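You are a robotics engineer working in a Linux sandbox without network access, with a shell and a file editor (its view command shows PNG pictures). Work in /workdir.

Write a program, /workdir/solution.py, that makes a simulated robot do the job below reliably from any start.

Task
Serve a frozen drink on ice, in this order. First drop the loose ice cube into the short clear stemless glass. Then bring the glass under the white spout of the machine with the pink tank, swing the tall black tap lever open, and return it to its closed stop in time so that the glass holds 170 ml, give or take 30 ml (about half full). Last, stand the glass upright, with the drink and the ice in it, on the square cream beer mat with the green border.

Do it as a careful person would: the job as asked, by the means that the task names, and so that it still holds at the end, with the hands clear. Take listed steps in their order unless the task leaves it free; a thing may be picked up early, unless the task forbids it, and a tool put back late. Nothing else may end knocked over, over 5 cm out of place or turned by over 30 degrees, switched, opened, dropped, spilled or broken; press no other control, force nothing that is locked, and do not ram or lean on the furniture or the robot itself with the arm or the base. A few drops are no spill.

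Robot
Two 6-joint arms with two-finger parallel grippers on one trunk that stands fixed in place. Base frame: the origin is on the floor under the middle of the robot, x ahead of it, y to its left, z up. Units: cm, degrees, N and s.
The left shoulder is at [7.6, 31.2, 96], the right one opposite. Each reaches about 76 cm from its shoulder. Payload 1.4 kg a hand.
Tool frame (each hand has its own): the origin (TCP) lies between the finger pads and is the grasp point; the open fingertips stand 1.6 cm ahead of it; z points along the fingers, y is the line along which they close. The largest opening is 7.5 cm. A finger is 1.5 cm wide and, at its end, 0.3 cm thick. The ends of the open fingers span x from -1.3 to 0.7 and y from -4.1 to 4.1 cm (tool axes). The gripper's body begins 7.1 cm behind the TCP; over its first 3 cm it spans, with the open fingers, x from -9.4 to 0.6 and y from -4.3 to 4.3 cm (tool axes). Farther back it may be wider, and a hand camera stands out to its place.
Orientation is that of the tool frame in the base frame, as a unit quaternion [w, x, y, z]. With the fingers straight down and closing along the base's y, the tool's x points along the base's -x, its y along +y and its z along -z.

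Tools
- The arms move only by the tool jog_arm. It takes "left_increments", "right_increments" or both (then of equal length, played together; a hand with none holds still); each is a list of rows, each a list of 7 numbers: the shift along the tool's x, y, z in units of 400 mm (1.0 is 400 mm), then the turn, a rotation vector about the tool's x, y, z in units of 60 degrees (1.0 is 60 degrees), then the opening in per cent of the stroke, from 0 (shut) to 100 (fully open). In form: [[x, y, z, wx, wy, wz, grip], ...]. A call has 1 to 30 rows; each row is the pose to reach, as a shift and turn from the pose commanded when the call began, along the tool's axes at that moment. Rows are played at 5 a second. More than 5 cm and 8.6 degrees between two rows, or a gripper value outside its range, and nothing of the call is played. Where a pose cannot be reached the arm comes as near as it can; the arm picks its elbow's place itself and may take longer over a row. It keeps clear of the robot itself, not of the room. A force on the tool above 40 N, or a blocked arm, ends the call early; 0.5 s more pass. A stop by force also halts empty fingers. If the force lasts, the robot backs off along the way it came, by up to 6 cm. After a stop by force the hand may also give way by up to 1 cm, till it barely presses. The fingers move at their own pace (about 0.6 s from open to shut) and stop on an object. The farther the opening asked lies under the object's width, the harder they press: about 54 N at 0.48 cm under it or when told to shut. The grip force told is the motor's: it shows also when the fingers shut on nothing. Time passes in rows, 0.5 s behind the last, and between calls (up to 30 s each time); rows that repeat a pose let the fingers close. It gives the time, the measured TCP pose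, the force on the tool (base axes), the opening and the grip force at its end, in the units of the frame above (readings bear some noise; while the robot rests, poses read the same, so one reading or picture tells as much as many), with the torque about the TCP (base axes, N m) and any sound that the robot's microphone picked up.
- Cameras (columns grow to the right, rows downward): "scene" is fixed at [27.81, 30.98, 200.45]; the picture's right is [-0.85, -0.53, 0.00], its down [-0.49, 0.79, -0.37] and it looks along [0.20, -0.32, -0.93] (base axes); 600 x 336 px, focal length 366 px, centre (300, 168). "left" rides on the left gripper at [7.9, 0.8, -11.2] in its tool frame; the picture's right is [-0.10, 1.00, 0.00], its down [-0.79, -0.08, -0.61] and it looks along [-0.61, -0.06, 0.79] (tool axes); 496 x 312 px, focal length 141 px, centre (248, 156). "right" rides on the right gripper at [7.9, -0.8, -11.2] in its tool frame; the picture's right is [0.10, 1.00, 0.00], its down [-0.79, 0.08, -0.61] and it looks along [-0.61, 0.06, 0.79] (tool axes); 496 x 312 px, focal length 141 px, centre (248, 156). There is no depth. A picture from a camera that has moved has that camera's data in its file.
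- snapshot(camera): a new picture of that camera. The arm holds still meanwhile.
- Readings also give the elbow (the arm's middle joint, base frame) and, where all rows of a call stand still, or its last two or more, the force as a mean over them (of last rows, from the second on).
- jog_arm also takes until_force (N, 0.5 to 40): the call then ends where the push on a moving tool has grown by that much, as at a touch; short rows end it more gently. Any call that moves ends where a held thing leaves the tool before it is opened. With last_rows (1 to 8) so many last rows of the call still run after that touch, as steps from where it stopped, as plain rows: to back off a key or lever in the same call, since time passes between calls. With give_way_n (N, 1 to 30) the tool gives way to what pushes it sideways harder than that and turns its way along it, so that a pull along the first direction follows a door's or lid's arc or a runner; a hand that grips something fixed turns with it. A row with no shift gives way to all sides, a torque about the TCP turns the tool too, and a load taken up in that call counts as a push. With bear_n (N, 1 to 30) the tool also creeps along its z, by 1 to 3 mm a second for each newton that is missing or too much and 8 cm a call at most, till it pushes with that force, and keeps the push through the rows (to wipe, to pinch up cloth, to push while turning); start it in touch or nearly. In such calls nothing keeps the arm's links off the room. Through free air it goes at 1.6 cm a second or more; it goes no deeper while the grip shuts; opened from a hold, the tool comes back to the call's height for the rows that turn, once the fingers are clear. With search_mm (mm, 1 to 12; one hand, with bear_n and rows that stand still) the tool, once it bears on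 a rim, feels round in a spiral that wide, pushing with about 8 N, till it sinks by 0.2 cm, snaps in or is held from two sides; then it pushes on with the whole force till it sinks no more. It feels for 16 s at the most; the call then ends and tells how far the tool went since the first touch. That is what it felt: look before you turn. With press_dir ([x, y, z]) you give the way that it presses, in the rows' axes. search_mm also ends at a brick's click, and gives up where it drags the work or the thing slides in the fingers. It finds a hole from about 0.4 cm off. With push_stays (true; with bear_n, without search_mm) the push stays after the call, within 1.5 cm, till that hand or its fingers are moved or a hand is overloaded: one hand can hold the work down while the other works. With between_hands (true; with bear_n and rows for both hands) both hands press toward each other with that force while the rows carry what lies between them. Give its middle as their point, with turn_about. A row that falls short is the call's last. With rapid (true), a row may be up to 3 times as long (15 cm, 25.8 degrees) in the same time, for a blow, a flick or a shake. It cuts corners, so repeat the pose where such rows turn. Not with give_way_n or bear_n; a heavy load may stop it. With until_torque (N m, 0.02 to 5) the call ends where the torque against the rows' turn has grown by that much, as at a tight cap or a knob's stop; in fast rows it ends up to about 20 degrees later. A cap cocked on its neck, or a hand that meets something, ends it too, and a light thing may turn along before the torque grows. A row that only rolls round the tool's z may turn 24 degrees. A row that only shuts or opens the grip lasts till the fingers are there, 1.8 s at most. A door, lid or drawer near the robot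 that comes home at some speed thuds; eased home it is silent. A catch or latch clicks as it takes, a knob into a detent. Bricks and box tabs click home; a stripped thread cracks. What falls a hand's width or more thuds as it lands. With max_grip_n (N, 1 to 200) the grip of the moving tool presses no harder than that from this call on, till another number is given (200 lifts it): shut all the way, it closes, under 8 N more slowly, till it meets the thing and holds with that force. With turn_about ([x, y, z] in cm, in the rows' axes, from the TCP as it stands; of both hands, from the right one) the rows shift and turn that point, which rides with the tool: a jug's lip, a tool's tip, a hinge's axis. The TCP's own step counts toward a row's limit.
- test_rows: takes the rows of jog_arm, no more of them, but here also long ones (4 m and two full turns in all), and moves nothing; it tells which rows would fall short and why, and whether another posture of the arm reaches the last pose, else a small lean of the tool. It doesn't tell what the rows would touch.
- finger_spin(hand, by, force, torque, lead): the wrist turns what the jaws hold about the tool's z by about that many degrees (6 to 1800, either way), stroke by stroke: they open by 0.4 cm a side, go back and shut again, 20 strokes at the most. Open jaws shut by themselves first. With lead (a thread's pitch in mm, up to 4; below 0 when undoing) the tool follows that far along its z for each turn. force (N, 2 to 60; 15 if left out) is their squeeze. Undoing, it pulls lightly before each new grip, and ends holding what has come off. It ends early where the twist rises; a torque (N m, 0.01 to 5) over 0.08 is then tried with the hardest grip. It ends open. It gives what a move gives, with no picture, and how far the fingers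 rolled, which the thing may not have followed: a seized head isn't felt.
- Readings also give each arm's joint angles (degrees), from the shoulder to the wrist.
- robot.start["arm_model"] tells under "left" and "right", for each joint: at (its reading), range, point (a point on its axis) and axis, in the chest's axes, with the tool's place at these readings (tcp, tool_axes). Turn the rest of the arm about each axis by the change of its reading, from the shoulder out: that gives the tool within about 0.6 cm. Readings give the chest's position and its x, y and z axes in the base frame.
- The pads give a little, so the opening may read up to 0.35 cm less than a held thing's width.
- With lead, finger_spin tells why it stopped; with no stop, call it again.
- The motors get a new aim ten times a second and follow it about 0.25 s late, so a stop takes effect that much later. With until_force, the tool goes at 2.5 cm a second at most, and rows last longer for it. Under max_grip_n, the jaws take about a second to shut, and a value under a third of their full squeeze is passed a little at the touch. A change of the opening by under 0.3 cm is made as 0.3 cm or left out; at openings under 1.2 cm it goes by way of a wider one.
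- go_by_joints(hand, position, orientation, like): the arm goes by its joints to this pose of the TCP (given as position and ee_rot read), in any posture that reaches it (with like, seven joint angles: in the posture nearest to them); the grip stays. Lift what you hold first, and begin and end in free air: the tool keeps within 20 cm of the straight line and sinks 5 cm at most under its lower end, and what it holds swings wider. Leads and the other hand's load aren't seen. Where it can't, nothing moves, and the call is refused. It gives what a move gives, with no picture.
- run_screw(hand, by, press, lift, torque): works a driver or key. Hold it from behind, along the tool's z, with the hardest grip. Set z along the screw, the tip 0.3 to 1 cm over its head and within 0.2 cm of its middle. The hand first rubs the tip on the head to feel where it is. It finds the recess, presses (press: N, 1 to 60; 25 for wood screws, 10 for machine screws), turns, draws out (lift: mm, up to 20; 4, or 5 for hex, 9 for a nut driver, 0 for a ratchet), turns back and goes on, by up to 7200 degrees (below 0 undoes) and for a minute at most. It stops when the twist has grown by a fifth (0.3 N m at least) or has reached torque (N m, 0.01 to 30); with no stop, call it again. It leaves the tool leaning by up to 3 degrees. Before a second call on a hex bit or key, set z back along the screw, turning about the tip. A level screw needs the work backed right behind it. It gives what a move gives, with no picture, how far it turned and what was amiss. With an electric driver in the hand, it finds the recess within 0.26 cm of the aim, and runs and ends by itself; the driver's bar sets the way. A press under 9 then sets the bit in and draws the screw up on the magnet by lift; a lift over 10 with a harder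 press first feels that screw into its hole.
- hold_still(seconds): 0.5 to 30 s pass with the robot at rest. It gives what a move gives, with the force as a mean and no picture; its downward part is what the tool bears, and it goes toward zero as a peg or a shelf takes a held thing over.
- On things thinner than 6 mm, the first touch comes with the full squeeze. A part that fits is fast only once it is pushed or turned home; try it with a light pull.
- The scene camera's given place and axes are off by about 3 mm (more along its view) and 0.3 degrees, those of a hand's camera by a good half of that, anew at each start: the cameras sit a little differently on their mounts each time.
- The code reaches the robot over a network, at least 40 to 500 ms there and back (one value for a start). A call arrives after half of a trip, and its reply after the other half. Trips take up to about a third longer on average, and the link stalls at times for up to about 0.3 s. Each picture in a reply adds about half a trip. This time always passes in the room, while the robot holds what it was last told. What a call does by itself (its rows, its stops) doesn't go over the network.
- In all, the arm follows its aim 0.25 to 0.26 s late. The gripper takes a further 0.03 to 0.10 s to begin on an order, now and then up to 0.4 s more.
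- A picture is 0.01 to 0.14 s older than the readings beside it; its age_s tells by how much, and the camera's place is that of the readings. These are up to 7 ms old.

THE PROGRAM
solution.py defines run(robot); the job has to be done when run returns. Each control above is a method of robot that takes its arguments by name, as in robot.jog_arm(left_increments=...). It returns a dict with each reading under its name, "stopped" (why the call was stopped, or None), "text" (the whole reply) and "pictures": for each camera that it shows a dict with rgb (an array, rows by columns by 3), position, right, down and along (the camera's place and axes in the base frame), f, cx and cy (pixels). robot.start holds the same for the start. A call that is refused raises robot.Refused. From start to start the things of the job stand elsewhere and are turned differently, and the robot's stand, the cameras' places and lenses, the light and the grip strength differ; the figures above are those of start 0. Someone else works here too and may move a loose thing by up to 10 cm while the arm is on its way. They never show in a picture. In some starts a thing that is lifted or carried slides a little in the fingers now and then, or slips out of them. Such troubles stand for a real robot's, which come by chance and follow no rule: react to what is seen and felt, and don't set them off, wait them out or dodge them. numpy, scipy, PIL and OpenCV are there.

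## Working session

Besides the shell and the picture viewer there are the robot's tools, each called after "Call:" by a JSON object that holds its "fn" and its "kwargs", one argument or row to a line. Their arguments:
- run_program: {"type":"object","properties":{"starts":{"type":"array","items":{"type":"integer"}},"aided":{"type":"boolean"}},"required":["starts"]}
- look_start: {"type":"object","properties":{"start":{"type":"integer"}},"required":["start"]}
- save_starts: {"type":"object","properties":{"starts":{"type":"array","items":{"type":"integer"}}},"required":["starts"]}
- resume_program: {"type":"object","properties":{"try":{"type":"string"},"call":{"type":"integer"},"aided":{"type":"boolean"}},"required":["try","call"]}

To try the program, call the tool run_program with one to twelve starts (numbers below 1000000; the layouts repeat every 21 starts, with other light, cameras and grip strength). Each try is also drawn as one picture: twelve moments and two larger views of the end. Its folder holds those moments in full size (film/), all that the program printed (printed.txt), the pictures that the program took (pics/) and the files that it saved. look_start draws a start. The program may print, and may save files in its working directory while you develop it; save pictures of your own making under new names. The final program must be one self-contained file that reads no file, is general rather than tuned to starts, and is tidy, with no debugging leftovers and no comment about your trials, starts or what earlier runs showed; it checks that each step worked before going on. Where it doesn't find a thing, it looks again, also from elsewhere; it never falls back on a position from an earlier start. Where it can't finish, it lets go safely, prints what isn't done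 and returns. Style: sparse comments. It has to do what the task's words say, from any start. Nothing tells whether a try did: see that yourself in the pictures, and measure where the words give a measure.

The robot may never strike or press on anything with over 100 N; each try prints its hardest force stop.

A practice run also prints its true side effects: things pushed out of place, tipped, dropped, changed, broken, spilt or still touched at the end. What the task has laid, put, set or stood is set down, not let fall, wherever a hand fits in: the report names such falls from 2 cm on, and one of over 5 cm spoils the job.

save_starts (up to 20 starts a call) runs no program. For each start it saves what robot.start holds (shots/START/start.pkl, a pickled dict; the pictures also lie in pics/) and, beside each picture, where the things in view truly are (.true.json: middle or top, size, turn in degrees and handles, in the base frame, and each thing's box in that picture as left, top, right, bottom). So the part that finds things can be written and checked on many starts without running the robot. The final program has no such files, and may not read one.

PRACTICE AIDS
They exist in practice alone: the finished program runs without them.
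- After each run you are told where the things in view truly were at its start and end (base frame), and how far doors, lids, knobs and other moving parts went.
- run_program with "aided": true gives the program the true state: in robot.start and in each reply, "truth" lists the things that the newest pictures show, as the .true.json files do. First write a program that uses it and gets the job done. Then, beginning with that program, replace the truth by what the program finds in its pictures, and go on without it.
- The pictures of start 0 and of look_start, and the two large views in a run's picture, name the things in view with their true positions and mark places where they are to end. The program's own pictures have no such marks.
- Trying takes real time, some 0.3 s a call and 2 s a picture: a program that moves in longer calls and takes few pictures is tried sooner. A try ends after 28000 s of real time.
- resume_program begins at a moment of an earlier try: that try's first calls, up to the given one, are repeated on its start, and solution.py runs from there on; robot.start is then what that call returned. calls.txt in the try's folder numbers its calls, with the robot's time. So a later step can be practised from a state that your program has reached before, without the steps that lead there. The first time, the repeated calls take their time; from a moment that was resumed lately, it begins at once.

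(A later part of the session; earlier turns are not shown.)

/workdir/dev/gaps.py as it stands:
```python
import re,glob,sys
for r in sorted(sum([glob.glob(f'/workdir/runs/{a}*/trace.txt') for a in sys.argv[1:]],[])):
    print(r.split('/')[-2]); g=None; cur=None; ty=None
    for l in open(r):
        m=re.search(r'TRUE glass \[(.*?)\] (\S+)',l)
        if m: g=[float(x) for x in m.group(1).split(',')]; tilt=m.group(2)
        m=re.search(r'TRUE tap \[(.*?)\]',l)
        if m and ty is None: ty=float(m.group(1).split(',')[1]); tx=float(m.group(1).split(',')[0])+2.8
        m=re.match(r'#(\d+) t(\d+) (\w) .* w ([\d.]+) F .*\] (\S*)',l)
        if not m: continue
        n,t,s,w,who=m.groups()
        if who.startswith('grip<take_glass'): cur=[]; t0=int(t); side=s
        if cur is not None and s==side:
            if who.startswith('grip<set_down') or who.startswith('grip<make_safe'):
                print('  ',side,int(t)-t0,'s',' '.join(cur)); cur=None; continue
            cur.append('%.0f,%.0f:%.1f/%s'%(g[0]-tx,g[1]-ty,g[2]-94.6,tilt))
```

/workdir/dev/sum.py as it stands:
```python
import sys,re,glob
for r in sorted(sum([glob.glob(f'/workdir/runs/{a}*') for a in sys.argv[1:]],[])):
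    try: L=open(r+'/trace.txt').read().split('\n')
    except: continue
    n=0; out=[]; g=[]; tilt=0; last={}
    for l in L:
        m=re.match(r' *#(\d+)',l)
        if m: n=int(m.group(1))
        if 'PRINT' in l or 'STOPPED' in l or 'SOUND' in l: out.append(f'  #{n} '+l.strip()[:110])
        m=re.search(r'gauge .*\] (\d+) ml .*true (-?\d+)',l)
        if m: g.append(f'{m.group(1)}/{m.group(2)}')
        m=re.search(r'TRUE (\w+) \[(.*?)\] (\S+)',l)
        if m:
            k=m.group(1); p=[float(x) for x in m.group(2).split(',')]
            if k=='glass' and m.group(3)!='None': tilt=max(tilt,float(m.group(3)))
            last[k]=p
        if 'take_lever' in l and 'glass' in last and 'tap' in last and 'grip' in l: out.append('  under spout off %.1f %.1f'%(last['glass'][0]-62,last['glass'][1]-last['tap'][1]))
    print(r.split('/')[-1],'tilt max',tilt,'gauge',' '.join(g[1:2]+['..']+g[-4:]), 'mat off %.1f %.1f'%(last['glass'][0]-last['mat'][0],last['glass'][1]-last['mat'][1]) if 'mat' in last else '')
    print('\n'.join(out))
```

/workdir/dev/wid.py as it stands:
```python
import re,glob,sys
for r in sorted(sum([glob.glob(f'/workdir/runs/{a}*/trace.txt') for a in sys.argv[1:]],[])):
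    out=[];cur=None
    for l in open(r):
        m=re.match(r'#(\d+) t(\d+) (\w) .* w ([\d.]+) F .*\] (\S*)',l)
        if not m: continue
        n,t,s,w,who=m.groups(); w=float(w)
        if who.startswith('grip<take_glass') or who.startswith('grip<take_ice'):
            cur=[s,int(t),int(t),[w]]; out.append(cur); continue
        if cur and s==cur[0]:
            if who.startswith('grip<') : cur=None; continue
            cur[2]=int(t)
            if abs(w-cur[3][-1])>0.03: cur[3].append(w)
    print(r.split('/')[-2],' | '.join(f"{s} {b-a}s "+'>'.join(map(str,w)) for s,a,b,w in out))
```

Call:
{"fn": "run_program", "kwargs": {
  "starts": [120,121,122,123,124,125],
  "aided": true
}}

```text
start 120: the program ran to its end; ended at 322 s after 193 calls; force stops 0; side effects: none; picture: runs/035_start120/film.png
truly, at the start (base frame, cm): ice cube middle [58.2, 25.0, 91.2], turned -3.0 degrees; juice glass middle [60.0, -9.7, 94.6], turned 125.0 degrees; beer mat middle [63.5, 8.8, 90.1], turned 113.0 degrees; wine valve stopper middle [65.3, 33.0, 91.5], turned 90.0 degrees; finished riesling bottle middle [60.0, 45.0, 105.1], turned -90.0 degrees; frozen drink machine chill switch middle [71.3, -36.5, 109.4], turned to -20.0 degrees (shut -20.0, open 20.0); frozen drink machine stir switch middle [71.3, -21.5, 109.4], turned to -20.0 degrees (shut -20.0, open 20.0); lid middle [60.0, 45.0, 119.5], turned -90.0 degrees; tongs middle [60.5, 65.3, 91.5], turned 100.0 degrees; mixer cabinet left door middle [53.9, 28.7, 47.0], turned to 0.0 degrees (shut 0.0, open 100.0)
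truly, at the end (base frame, cm): juice glass middle [63.3, 8.3, 94.8], turned 141.0 degrees; beer mat middle [63.4, 8.8, 90.1], turned 113.0 degrees; lid middle [60.0, 45.0, 119.5], turned -90.0 degrees; finished riesling bottle middle [60.0, 45.0, 105.1], turned -90.0 degrees; frozen drink tap middle [64.2, -29.0, 126.5], turned to -0.0 degrees (shut 0.0, open 35.0); wine valve stopper middle [65.3, 33.0, 91.5], turned 90.0 degrees; frozen drink machine chill switch middle [71.3, -36.5, 109.4], turned to -20.0 degrees (shut -20.0, open 20.0); frozen drink machine stir switch middle [71.3, -21.5, 109.4], turned to -20.0 degrees (shut -20.0, open 20.0); wine dispenser red wine button middle [72.3, -55.5, 113.8], slid to -0.0 (shut 0.0, open 0.3)
truly, parts that move: frozen drink machine chill switch turns from -20 (shut) to 20 (open) degrees: -20 at the start, -20 to -20 on the way, -20 at the end; frozen drink machine stir switch turns from -20 (shut) to 20 (open) degrees: -20 at the start, -20 to -20 on the way, -20 at the end; mixer cabinet left door turns from 0 (shut) to 100 (open) degrees: 0 at the start, 0 to 0 on the way, 0 at the end; frozen drink tap turns from 0 (shut) to 35 (open) degrees: -0 at the start, -0 to 35 on the way, -0 at the end; wine dispenser red wine button slides from 0 (shut) to 3 (open) mm: -0 at the start, -0 to -0 on the way, -0 at the end; soda carbonator head slides from 0 (shut) to 40 (open) mm: 1.2 at the start, 1.2 to 1.2 on the way, 1.2 at the end; glass froster frost button slides from 0 (shut) to 3 (open) mm: -0 at the start, -0 to -0 on the way, -0 at the end; wine dispenser size dial turns from 0 (shut) to 120 (open) degrees: 60 at the start, 60 to 60 on the way, 60 at the end
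Served about 182 ml on ice.

start 121: the program ran to its end; ended at 358 s after 168 calls; force stops 0; side effects: none; picture: runs/035_start121/film.png
truly, at the start (base frame, cm): ice cube middle [57.0, 25.1, 91.2], turned -114.0 degrees; juice glass middle [49.3, -16.4, 94.6], turned -18.0 degrees; beer mat middle [59.4, 11.0, 90.1], turned 31.0 degrees; wine valve stopper middle [50.7, 33.0, 91.5], turned 90.0 degrees; wine valve stopper middle [60.7, 33.0, 91.5], turned 90.0 degrees; finished riesling bottle middle [55.0, 45.0, 105.1], turned -90.0 degrees; frozen drink machine stir switch middle [66.3, -21.5, 109.4], turned to -20.0 degrees (shut -20.0, open 20.0); lid middle [55.0, 45.0, 119.5], turned -90.0 degrees; tongs middle [55.5, 65.3, 91.5], turned 100.0 degrees; mixer cabinet left door middle [48.9, 28.7, 47.0], turned to 0.0 degrees (shut 0.0, open 100.0); frozen drink tap middle [59.2, -29.0, 126.5], turned to -0.0 degrees (shut 0.0, open 35.0)
truly, at the end (base frame, cm): juice glass middle [61.0, 11.3, 94.8], turned 13.0 degrees; beer mat middle [59.8, 11.3, 90.1], turned 31.0 degrees; lid middle [55.0, 45.0, 119.5], turned -90.0 degrees; finished riesling bottle middle [55.0, 45.0, 105.1], turned -90.0 degrees; wine valve stopper middle [50.7, 33.0, 91.5], turned 90.0 degrees; frozen drink tap middle [59.2, -29.0, 126.5], turned to -0.0 degrees (shut 0.0, open 35.0); frozen drink machine chill switch middle [66.3, -36.5, 109.4], turned to -20.0 degrees (shut -20.0, open 20.0); wine valve stopper middle [60.7, 33.0, 91.5], turned 90.0 degrees; frozen drink machine stir switch middle [66.3, -21.5, 109.4], turned to -20.0 degrees (shut -20.0, open 20.0); wine dispenser red wine button middle [67.3, -55.5, 113.8], slid to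 -0.0 (shut 0.0, open 0.3); glass froster frost button middle [76.7, 41.0, 115.2], slid to -0.0 (shut 0.0, open 0.3)
truly, parts that move: frozen drink machine stir switch turns from -20 (shut) to 20 (open) degrees: -20 at the start, -20 to -20 on the way, -20 at the end; mixer cabinet left door turns from 0 (shut) to 100 (open) degrees: 0 at the start, 0 to 0 on the way, 0 at the end; frozen drink tap turns from 0 (shut) to 35 (open) degrees: -0 at the start, -0 to 35 on the way, -0 at the end; glass froster frost button slides from 0 (shut) to 3 (open) mm: -0 at the start, -0 to -0 on the way, -0 at the end; frozen drink machine chill switch turns from -20 (shut) to 20 (open) degrees: -20 at the start, -20 to -20 on the way, -20 at the end; wine dispenser red wine button slides from 0 (shut) to 3 (open) mm: -0 at the start, -0 to -0 on the way, -0 at the end; soda carbonator head slides from 0 (shut) to 40 (open) mm: 1.2 at the start, 1.2 to 1.2 on the way, 1.2 at the end; ice crusher crank turns from 0 (shut) to 360 (open) degrees: -0 at the start, -0 to -0 on the way, -0 at the end
Setback: the glass is not where it was
Setback: the glass slips
Served about 172 ml on ice.

start 122: the program ran to its end; ended at 345 s after 209 calls; force stops 0; side effects: spilled 5 ml or g; something was spilt; picture: runs/035_start122/film.png
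truly, at the start (base frame, cm): ice cube middle [57.8, 19.4, 91.2], turned -9.0 degrees; juice glass middle [57.7, -10.6, 94.6], turned -96.0 degrees; beer mat middle [51.9, 3.3, 90.1], turned -133.0 degrees; wine valve stopper middle [51.1, 33.0, 91.5], turned 90.0 degrees; wine valve stopper middle [61.1, 33.0, 91.5], turned 90.0 degrees; finished riesling bottle middle [55.0, 45.0, 105.1], turned -90.0 degrees; frozen drink machine chill switch middle [66.3, -36.5, 109.4], turned to -20.0 degrees (shut -20.0, open 20.0); lid middle [55.0, 45.0, 119.5], turned -90.0 degrees; tongs middle [55.5, 65.3, 91.5], turned 100.0 degrees; mixer cabinet left door middle [48.9, 28.7, 47.0], turned to 0.0 degrees (shut 0.0, open 100.0); frozen drink tap middle [59.2, -29.0, 126.5], turned to -0.0 degrees (shut 0.0, open 35.0)
truly, at the end (base frame, cm): juice glass middle [52.4, 3.5, 94.8], turned -78.0 degrees; beer mat middle [51.9, 3.3, 90.1], turned -133.0 degrees; lid middle [55.0, 45.0, 119.5], turned -90.0 degrees; finished riesling bottle middle [55.0, 45.0, 105.1], turned -90.0 degrees; wine valve stopper middle [51.1, 33.0, 91.5], turned 90.0 degrees; frozen drink tap middle [59.2, -29.0, 126.5], turned to -0.0 degrees (shut 0.0, open 35.0); frozen drink machine chill switch middle [66.3, -36.5, 109.4], turned to -20.0 degrees (shut -20.0, open 20.0); wine valve stopper middle [61.1, 33.0, 91.5], turned 90.0 degrees; glass froster frost button middle [77.1, 41.0, 115.2], slid to -0.0 (shut 0.0, open 0.3); tongs middle [55.5, 65.3, 91.5], turned 100.0 degrees
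truly, parts that move: frozen drink machine chill switch turns from -20 (shut) to 20 (open) degrees: -20 at the start, -20 to -20 on the way, -20 at the end; mixer cabinet left door turns from 0 (shut) to 100 (open) degrees: 0 at the start, 0 to 0 on the way, 0 at the end; frozen drink tap turns from 0 (shut) to 35 (open) degrees: -0 at the start, -0 to 32.6 on the way, -0 at the end; glass froster frost button slides from 0 (shut) to 3 (open) mm: -0 at the start, -0 to -0 on the way, -0 at the end; frozen drink machine stir switch turns from -20 (shut) to 20 (open) degrees: -20 at the start, -20 to -20 on the way, -20 at the end; wine dispenser red wine button slides from 0 (shut) to 3 (open) mm: -0 at the start, -0 to -0 on the way, -0 at the end; soda carbonator head slides from 0 (shut) to 40 (open) mm: 1.2 at the start, 1.2 to 1.2 on the way, 1.2 at the end
Setback: the right arm stopped in row 6 (right hand): the held thing left the tool; the commanded pose is now 
Setback: the right arm stopped in row 5 (right hand): the held thing left the tool; the commanded pose is now 
Served about 169 ml on ice.

start 123: the program ran to its end; ended at 352 s after 226 calls; force stops 0; side effects: none; picture: runs/035_start123/film.png
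truly, at the start (base frame, cm): ice cube middle [56.9, 16.9, 91.2], turned 43.0 degrees; juice glass middle [68.7, -5.8, 94.6], turned 137.0 degrees; beer mat middle [65.2, 8.4, 90.1], turned -95.0 degrees; wine valve stopper middle [66.3, 33.0, 91.5], turned 90.0 degrees; finished riesling bottle middle [60.0, 45.0, 105.1], turned -90.0 degrees; wine valve stopper middle [76.3, 33.0, 91.5], turned 90.0 degrees; frozen drink machine chill switch middle [71.3, -36.5, 109.4], turned to -20.0 degrees (shut -20.0, open 20.0); frozen drink machine stir switch middle [71.3, -21.5, 109.4], turned to -20.0 degrees (shut -20.0, open 20.0); lid middle [60.0, 45.0, 119.5], turned -90.0 degrees; tongs middle [60.5, 65.3, 91.5], turned 100.0 degrees; mixer cabinet left door middle [53.9, 28.7, 47.0], turned to 0.0 degrees (shut 0.0, open 100.0)
truly, at the end (base frame, cm): juice glass middle [65.2, 8.1, 94.8], turned 154.0 degrees; beer mat middle [65.4, 8.4, 90.1], turned -95.0 degrees; lid middle [60.0, 45.0, 119.5], turned -90.0 degrees; finished riesling bottle middle [60.0, 45.0, 105.1], turned -90.0 degrees; frozen drink tap middle [64.2, -29.0, 126.5], turned to -0.0 degrees (shut 0.0, open 35.0); frozen drink machine chill switch middle [71.3, -36.5, 109.4], turned to -20.0 degrees (shut -20.0, open 20.0); wine valve stopper middle [66.3, 33.0, 91.5], turned 90.0 degrees; frozen drink machine stir switch middle [71.3, -21.5, 109.4], turned to -20.0 degrees (shut -20.0, open 20.0); wine dispenser red wine button middle [72.3, -55.5, 113.8], slid to -0.0 (shut 0.0, open 0.3); tongs middle [60.5, 65.3, 91.5], turned 100.0 degrees; wine valve stopper middle [76.3, 33.0, 91.5], turned 90.0 degrees
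truly, parts that move: frozen drink machine chill switch turns from -20 (shut) to 20 (open) degrees: -20 at the start, -20 to -20 on the way, -20 at the end; frozen drink machine stir switch turns from -20 (shut) to 20 (open) degrees: -20 at the start, -20 to -20 on the way, -20 at the end; mixer cabinet left door turns from 0 (shut) to 100 (open) degrees: 0 at the start, 0 to 0 on the way, 0 at the end; frozen drink tap turns from 0 (shut) to 35 (open) degrees: -0 at the start, -0 to 31.9 on the way, -0 at the end; wine dispenser red wine button slides from 0 (shut) to 3 (open) mm: -0 at the start, -0 to -0 on the way, -0 at the end; soda carbonator head slides from 0 (shut) to 40 (open) mm: 1.2 at the start, 1.2 to 1.2 on the way, 1.2 at the end; wine vacuum pump head slides from 0 (shut) to 40 (open) mm: 0.2 at the start, 0.2 to 0.2 on the way, 0.2 at the end; wine dispenser size dial turns from 0 (shut) to 120 (open) degrees: 60 at the start, 60 to 60 on the way, 60 at the end
Served about 163 ml on ice.

start 124: the program ran to its end; ended at 309 s after 199 calls; force stops 0; side effects: none; picture: runs/035_start124/film.png
truly, at the start (base frame, cm): ice cube middle [47.2, 30.3, 91.2], turned -100.0 degrees; juice glass middle [58.1, 1.5, 94.6], turned 121.0 degrees; beer mat middle [61.3, 19.7, 90.1], turned -122.0 degrees; wine valve stopper middle [56.0, 39.1, 91.5], turned 90.0 degrees; tongs middle [55.5, 75.3, 91.5], turned 100.0 degrees; frozen drink machine stir switch middle [66.3, -11.5, 109.4], turned to -20.0 degrees (shut -20.0, open 20.0); wine valve stopper middle [66.0, 39.1, 91.5], turned 90.0 degrees; cup cabinet top drawer middle [63.5, -55.0, 69.2], slid to 0.0 (shut 0.0, open 38.0); frozen drink tap middle [59.2,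 -19.0, 126.5], turned to -0.0 degrees (shut 0.0, open 35.0)
truly, at the end (base frame, cm): juice glass middle [61.7, 19.4, 94.8], turned 147.0 degrees; beer mat middle [61.4, 19.7, 90.1], turned -122.0 degrees; wine valve stopper middle [56.0, 39.1, 91.5], turned 90.0 degrees; frozen drink machine chill switch middle [66.3, -26.5, 109.4], turned to -20.0 degrees (shut -20.0, open 20.0); frozen drink tap middle [59.2, -19.0, 126.5], turned to -0.0 degrees (shut 0.0, open 35.0); wine dispenser red wine button middle [67.3, -45.5, 113.8], slid to -0.0 (shut 0.0, open 0.3); wine valve stopper middle [66.0, 39.1, 91.5], turned 90.0 degrees; frozen drink machine stir switch middle [66.3, -11.5, 109.4], turned to -20.0 degrees (shut -20.0, open 20.0); wine dispenser size dial middle [66.2, -62.0, 118.5], turned to 60.0 degrees (shut 0.0, open 120.0)
truly, parts that move: frozen drink machine stir switch turns from -20 (shut) to 20 (open) degrees: -20 at the start, -20 to -20 on the way, -20 at the end; cup cabinet top drawer slides from 0 (shut) to 380 (open) mm: 0 at the start, 0 to 0 on the way, 0 at the end; frozen drink tap turns from 0 (shut) to 35 (open) degrees: -0 at the start, -0 to 31.5 on the way, -0 at the end; frozen drink machine chill switch turns from -20 (shut) to 20 (open) degrees: -20 at the start, -20 to -20 on the way, -20 at the end; wine dispenser red wine button slides from 0 (shut) to 3 (open) mm: -0 at the start, -0 to -0 on the way, -0 at the end; wine dispenser size dial turns from 0 (shut) to 120 (open) degrees: 60 at the start, 60 to 60 on the way, 60 at the end; soda carbonator head slides from 0 (shut) to 40 (open) mm: 1.2 at the start, 1.2 to 1.2 on the way, 1.2 at the end; soda carbonator gas button slides from 0 (shut) to 3 (open) mm: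 -0 at the start, -0 to -0 on the way, -0 at the end
Served about 172 ml on ice.

start 125: the program ran to its end; ended at 341 s after 172 calls; force stops 0; side effects: none; picture: runs/035_start125/film.png
truly, at the start (base frame, cm): ice cube middle [65.1, 27.2, 91.2], turned 147.0 degrees; juice glass middle [52.2, 7.0, 94.6], turned -60.0 degrees; beer mat middle [65.0, 10.0, 90.1], turned 11.0 degrees; wine valve stopper middle [56.0, 38.3, 91.5], turned 90.0 degrees; wine valve stopper middle [66.0, 38.3, 91.5], turned 90.0 degrees; finished riesling bottle middle [55.0, 55.0, 105.1], turned -90.0 degrees; frozen drink machine chill switch middle [66.3, -26.5, 109.4], turned to -20.0 degrees (shut -20.0, open 20.0); frozen drink machine stir switch middle [66.3, -11.5, 109.4], turned to -20.0 degrees (shut -20.0, open 20.0); cup cabinet top drawer middle [63.5, -55.0, 69.2], slid to 0.0 (shut 0.0, open 38.0); lid middle [55.0, 55.0, 119.5], turned -90.0 degrees; mixer cabinet left door middle [48.9, 38.7, 47.0], turned to 0.0 degrees (shut 0.0, open 100.0); frozen drink tap middle [59.2, -19.0, 126.5], turned to -0.0 degrees (shut 0.0, open 35.0)
truly, at the end (base frame, cm): juice glass middle [65.0, 9.6, 94.8], turned -53.0 degrees; beer mat middle [65.1, 9.9, 90.1], turned 11.0 degrees; wine valve stopper middle [56.0, 38.3, 91.5], turned 90.0 degrees; lid middle [55.0, 55.0, 119.5], turned -90.0 degrees; finished riesling bottle middle [55.0, 55.0, 105.1], turned -90.0 degrees; frozen drink machine chill switch middle [66.3, -26.5, 109.4], turned to -20.0 degrees (shut -20.0, open 20.0); frozen drink tap middle [59.2, -19.0, 126.5], turned to -0.0 degrees (shut 0.0, open 35.0); wine dispenser red wine button middle [67.3, -45.5,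 113.8], slid to -0.0 (shut 0.0, open 0.3); wine valve stopper middle [66.0, 38.3, 91.5], turned 90.0 degrees; frozen drink machine stir switch middle [66.3, -11.5, 109.4], turned to -20.0 degrees (shut -20.0, open 20.0); wine dispenser size dial middle [66.2, -62.0, 118.5], turned to 60.0 degrees (shut 0.0, open 120.0)
truly, parts that move: frozen drink machine chill switch turns from -20 (shut) to 20 (open) degrees: -20 at the start, -20 to -20 on the way, -20 at the end; frozen drink machine stir switch turns from -20 (shut) to 20 (open) degrees: -20 at the start, -20 to -20 on the way, -20 at the end; cup cabinet top drawer slides from 0 (shut) to 380 (open) mm: 0 at the start, 0 to 0 on the way, 0 at the end; mixer cabinet left door turns from 0 (shut) to 100 (open) degrees: 0 at the start, 0 to 0 on the way, 0 at the end; frozen drink tap turns from 0 (shut) to 35 (open) degrees: -0 at the start, -0 to 35 on the way, -0 at the end; wine dispenser red wine button slides from 0 (shut) to 3 (open) mm: -0 at the start, -0 to -0 on the way, -0 at the end; wine dispenser size dial turns from 0 (shut) to 120 (open) degrees: 60 at the start, 60 to 60 on the way, 60 at the end; soda carbonator head slides from 0 (shut) to 40 (open) mm: 1.2 at the start, 1.2 to 1.2 on the way, 1.2 at the end
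Served about 171 ml on ice.
```

```bash
cd /workdir && r=$(ls runs | tail -1 | cut -c1-3); echo $r; python3 dev/sum.py $r; python3 dev/gaps.py $r; python3 dev/wid.py $r
```

```text
035
035_start120 tilt max 6.0 gauge 101/100 .. 184/187 180/187 178/187 182/187 mat off -0.1 -0.5
  under spout off 4.9 0.1
  #193 PRINT Served about 182 ml on ice.
035_start121 tilt max 10.0 gauge 137/116 .. 175/175 172/175 170/175 172/175 mat off 1.2 0.0
  #31 PRINT Setback: the glass is not where it was
  under spout off -0.3 0.3
  #147 PRINT Setback: the glass slips
  #168 PRINT Served about 172 ml on ice.
035_start122 tilt max 3.0 gauge 88/87 .. 166/179 171/179 174/179 169/179 mat off 0.5 0.2
  #69 STOPPED stopped in row 6 (right hand): the held thing left the tool; the commanded pose is now the measured
  #70 PRINT Setback: the right arm stopped in row 6 (right hand): the held thing left the tool; the commanded pose i
  under spout off -0.1 0.2
  #170 STOPPED stopped in row 5 (right hand): the held thing left the tool; the commanded pose is now the measured
  #171 PRINT Setback: the right arm stopped in row 5 (right hand): the held thing left the tool; the commanded pose i
  #209 PRINT Served about 169 ml on ice.
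035_start123 tilt max 3.0 gauge 72/87 .. 164/162 162/162 162/162 163/162 mat off -0.2 -0.3
  under spout off 4.9 -0.2
  #226 PRINT Served about 163 ml on ice.
035_start124 tilt max 2.0 gauge 70/83 .. 173/170 172/170 171/170 172/170 mat off 0.3 -0.3
  under spout off -0.5 0.8
  #199 PRINT Served about 172 ml on ice.
035_start125 tilt max 3.0 gauge 108/112 .. 167/170 166/170 170/170 171/170 mat off -0.1 -0.3
  #48 SOUND ['heard: thud']
  under spout off -0.5 -0.1
  #172 PRINT Served about 171 ml on ice.
035_start120
   r 16 s -7,19:0.0/0 -7,19:0.6/2 -7,20:1.9/0 -4,16:1.6/1 -4,0:4.2/2 -0,0:4.6/1 -0,0:3.0/1 -0,0:3.0/1
   r 19 s -0,0:3.0/0 -0,0:4.6/1 -3,0:4.2/2 -3,16:1.6/0 -8,25:1.1/1 -8,25:1.1/1 -9,25:0.0/0 -9,25:0.0/0
   l 18 s -8,25:0.0/0 -8,25:2.2/2 -8,25:1.5/1 -3,37:0.4/6 -3,37:0.9/6 -3,37:2.3/4 -4,38:1.4/5 -3,38:0.3/3 -3,38:0.3/4
035_start121
   r 19 s -12,12:0.0/0 -13,12:1.5/2 -4,15:1.4/1 -3,0:3.9/10 -0,0:5.9/9 0,0:5.2/9 0,0:3.6/9 0,0:3.3/9
   r 22 s -0,0:3.0/0 -0,0:4.2/2 -3,-0:4.5/2 -3,15:1.4/0 -2,40:0.5/1 -1,40:0.2/1 -1,40:0.2/0
035_start122
   r 8 s -4,18:0.0/0 -4,18:0.9/3 -4,16:1.2/3 -3,16:0.0/0
   r 12 s -3,16:0.0/0 -3,16:0.8/3 -4,0:4.4/2 -0,0:4.4/1 -0,0:3.0/1 -0,0:3.0/0
   r 6 s -0,0:3.0/0 -0,0:4.4/2 -3,0:3.0/0
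   r 17 s -3,0:3.0/0 -3,0:4.1/1 -3,16:1.7/1 -10,32:1.5/1 -10,32:1.3/1 -10,32:0.2/1 -10,32:0.2/1
035_start123
   r 15 s 2,23:0.0/0 2,23:2.2/2 2,23:2.1/1 2,23:1.4/2 -4,21:1.0/3 -9,27:1.1/3 -9,27:1.1/3 -10,27:0.3/1 -10,27:0.0/1
   r 17 s -10,27:0.0/0 -10,27:0.5/2 -9,27:1.8/0 -4,15:1.5/1 -4,-0:4.2/1 -0,-0:4.6/0 -0,-0:3.0/0 -0,-0:3.0/1
   r 19 s -0,-0:3.0/0 -0,-0:4.6/2 -3,-0:4.2/3 -3,15:1.7/1 -8,25:1.1/2 -8,25:1.0/2 -9,25:1.0/2 -9,25:0.0/1 -9,25:0.0/1
   l 13 s -9,25:0.0/0 -9,25:2.0/2 -2,37:1.8/2 -2,37:1.8/2 -2,37:0.4/1 -2,37:0.2/1
035_start124
   r 14 s -4,21:0.0/0 -4,21:0.6/2 -4,21:1.5/0 -4,16:1.0/1 -4,0:4.3/1 -1,1:4.6/0 -1,1:3.0/0 -0,1:3.0/1
   r 19 s -0,1:3.0/0 -0,1:4.5/1 -3,0:4.4/1 -3,16:1.7/1 -8,19:1.2/1 -8,19:1.2/1 -9,19:0.9/0 -9,19:0.1/1 -9,19:0.0/0
   l 15 s -9,19:0.0/0 -9,19:1.2/2 -1,38:2.0/1 -0,38:1.8/1 -0,38:0.6/1 -0,38:0.2/1
035_start125
   r 18 s -10,26:0.0/0 -10,26:0.9/3 -4,16:0.9/3 -4,-1:4.6/3 -0,-0:4.8/1 -0,-0:3.2/2 -0,-0:3.0/1
   r 19 s -0,-0:3.0/0 -0,-0:4.2/1 -3,-1:4.5/1 -4,15:1.4/1 -9,19:1.2/1 -9,19:0.9/1 -9,19:0.2/1 -9,19:0.0/1
   l 16 s -9,19:0.0/0 -9,19:1.6/2 3,29:1.8/0 3,29:1.7/0 3,28:0.4/0 3,29:0.2/0
035_start120 l 13s 2.36 | r 14s 6.78 | r 18s 6.83 | l 16s 6.87>6.65
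035_start121 l 16s 2.37 | r 17s 6.9>6.38 | r 20s 6.69>6.51>6.29
035_start122 l 14s 2.34 | r 6s 6.55>0.65 | r 11s 6.59 | r 4s 6.55>4.68 | r 15s 6.73
035_start123 r 13s 6.8 | l 12s 2.38 | r 15s 6.8 | r 17s 6.7 | l 12s 7.06
035_start124 l 12s 2.38 | r 13s 7.19 | r 16s 7.06 | l 13s 6.7
035_start125 l 15s 2.37 | r 16s 6.96 | r 18s 7.22 | l 13s 6.88
```

```bash
cd /workdir && cat > dev/cv.sh <<'E'
#!/bin/sh
grep -E "convey|grip<take_glass|set_down|make_safe|TRUE glass|STOPPED" /workdir/runs/$1/trace.txt | sed -e 's/  */ /g' | awk '/TRUE/{g=$3 $4 $5 " " $6; next} {sub(/trim \[[^]]*\] /,""); sub(/ [a-z_<]*$/,""); print $0 " G" g}'
E
chmod +x dev/cv.sh; dev/cv.sh 035_start121 | grep -v "w 7.5" | head -18; echo; dev/cv.sh 035_start120 | tail -12; echo; dev/cv.sh 035_start122 | grep -A4 -E "^#16[6-9]"| head -12; grep -E "TRUE cube" runs/035_start122/trace.txt | tail -22 | awk '{printf "%s ",$5}'
```

```text
#74 t161 r [ 50.4 -17. 97.9] [16.4 20.2 0.1] w 6.9 F [0.2, 0.2, 2.4] G[49.7,-16.6,94.6] 0
#75 t163 r [ 50. -17.1 99.5] [16.5 22.1 0.2] w 6.9 F [-0.6, -0.3, -3.9] G[49.3,-16.7,96.1] 2
#76 t166 r [ 58.6 -14.1 99.4] [16.8 21.1 0. ] w 6.9 F [-6.6, -1.9, -2.2] G[58.0,-13.9,96.0] 1
#77 t170 r [ 59. -29.2 102.4] [ 0.7 22. 0. ] w 6.38 F [7.6, 0.7, 0.5] G[58.6,-29.0,98.5] 10
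#78 t172 r [ 62.2 -29.2 104.4] [ 0.7 21.1 -0. ] w 6.38 F [-7.4, -0.2, -3.3] G[61.9,-28.9,100.5] 9
#79 t174 r [ 62.4 -29.3 103.7] [ 0.6 21.7 0.1] w 6.38 F [-5.4, 1.0, -2.4] G[62.1,-29.0,99.8] 9
#80 t176 r [ 62.6 -29.4 102.1] [ 0.5 21.1 0. ] w 6.38 F [-0.2, 0.3, 1.0] G[62.3,-29.0,98.2] 9
#81 t178 r [ 62.5 -29.3 101.7] [ 0.6 21.1 0.1] w 6.38 F [2.8, -0.8, 1.1] G[62.2,-29.0,97.9] 9
#82 t180 r [ 62.5 -29.3 101.7] [ 0.7 21.1 0.2] w 7.49 F [0.6, 0.0, 1.2] G[61.7,-28.7,97.6] 0
#83 t182 r [ 62.1 -29.2 104.1] [ 0.8 21.8 0.1] w 7.49 F [4.2, -0.1, -0.7] G[61.7,-28.7,97.6] 0
#84 t184 r [ 57. -29.2 106.3] [ 1. 20.5 0.1] w 7.49 F [5.2, -0.3, 1.5] G[61.7,-28.7,97.6] 0
#143 t300 r [ 61.8 -29. 100.6] [ 1.1 20.7 -0.1] w 6.69 F [-1.1, 0.3, 0.1] G[61.8,-29.0,97.6] 0
#144 t303 r [ 61.8 -29. 102. ] [ 1.2 22.6 -0.1] w 6.68 F [-0.4, 0.6, -4.9] G[61.7,-29.0,98.8] 2
#145 t304 r [ 59.1 -29.1 102.3] [ 1.1 22.7 -0.1] w 6.68 F [1.8, 0.4, -2.3] G[59.0,-29.1,99.1] 2
#146 t308 r [ 58.9 -13.9 99.5] [16.5 20.9 0. ] w 6.51 F [4.8, 1.0, -0.1] G[58.9,-13.7,96.0] 0
#147 t315 r [60.8 10.2 99.6] [36.1 21.3 -0.2] w 6.29 F [-7.6, -6.2, -4.7] G[60.5,11.0,95.1] 1
#148 t317 r [61. 10.4 99.3] [36.1 20. -0.2] w 6.29 F [0.5, 0.7, -0.1] G[60.8,11.2,94.8] 1
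#149 t320 r [61.1 10.5 99.1] [36.3 18.8 0. ] w 6.29 F [-0.1, 0.0, -0.4] G[61.0,11.4,94.8] 0

#179 t296 l [57.4 -3.8 99.8] [-33.2 25.2 -0. ] w 6.85 F [2.5, -1.1, -1.9] G[58.5,-3.6,96.1] 1
#180 t300 l [62.9 8.4 98.9] [-20.9 26.4 0. ] w 6.65 F [-1.8, 0.4, -5.5] G[63.7,8.3,95.0] 6
#181 t301 l [62.9 8.4 99.4] [-20.8 26.7 0.1] w 6.63 F [-5.3, 1.6, -8.2] G[63.7,8.3,95.5] 6
#182 t302 l [ 62.8 8.5 100.7] [-20.7 24.8 -0. ] w 6.63 F [4.9, -3.5, -2.3] G[63.8,8.3,96.9] 4
#183 t304 l [62.6 8.7 99.9] [-20.6 25.3 -0. ] w 6.63 F [7.2, -3.3, -2.3] G[63.5,8.5,96.0] 5
#184 t306 l [62.7 8.7 98.7] [-20.6 23.1 -0. ] w 6.65 F [4.3, -1.2, -1.4] G[63.7,8.5,94.9] 3
#185 t309 l [62.6 8.6 98.5] [-20.7 24.2 0. ] w 6.65 F [-5.2, 2.3, -0.2] G[63.6,8.5,94.9] 4
#186 t311 l [62.6 8.6 98.5] [-20.6 24.5 -0. ] w 7.5 F [-4.1, 1.8, -1.2] G[63.3,8.3,94.8] 0
#187 t312 l [ 62.2 8.7 100.7] [-20.7 25.4 0. ] w 7.5 F [0.5, -0.5, -2.4] G[63.3,8.3,94.8] 0
#188 t314 l [ 57.1 10.6 102.2] [-20.7 25.2 -0.1] w 7.5 F [5.7, -1.8, 2.0] G[63.3,8.3,94.8] 0
#192 t319 l [ 46.1 14.8 108.1] [-20.9 39.5 -0.5] w 7.5 F [6.4, -2.8, 3.1] G[63.3,8.3,94.8] 0
#193 t322 l [ 37. 33.2 110.6] [ 6. 50.5 0. ] w 7.5 F [1.0, -0.5, -2.7] G[63.3,8.3,94.8] 0

#169 t272 r [ 61.8 -28.9 100.9] [ 1.3 20.3 0.1] w 6.55 F [-0.3, 0.4, 1.4] G[61.9,-28.7,97.6] 0
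#170 t274 r [ 61.9 -28.8 102.5] [ 1.3 22.3 0.1] w 6.55 F [-4.4, -0.6, -6.9] G[61.8,-28.7,99.0] 2
 STOPPED stopped in row 5 (right hand): the held thing left the tool; the commanded pose is now the measured G[59.3,-28.9,97.6] 0
#171 t276 r [ 59.8 -28.9 106.2] [ 1.2 15.8 0.1] w 4.68 F [1.0, 1.3, 0.5] G[59.3,-28.9,97.6] 0
#172 t278 r [ 59.8 -28.9 106.2] [ 1.2 15.8 0.1] w 7.49 F [0.2, -0.3, -0.2] G[59.3,-28.9,97.6] 0
96.2] 96.3] 96.4] 96.8] 96.8] 96.7] 97.0] 97.0] 97.2] 97.4] 98.7] 96.6] 97.2] 97.2] 98.4] 96.0] 95.7] 95.6] 94.5] 94.5] 94.4] 94.4] 
```

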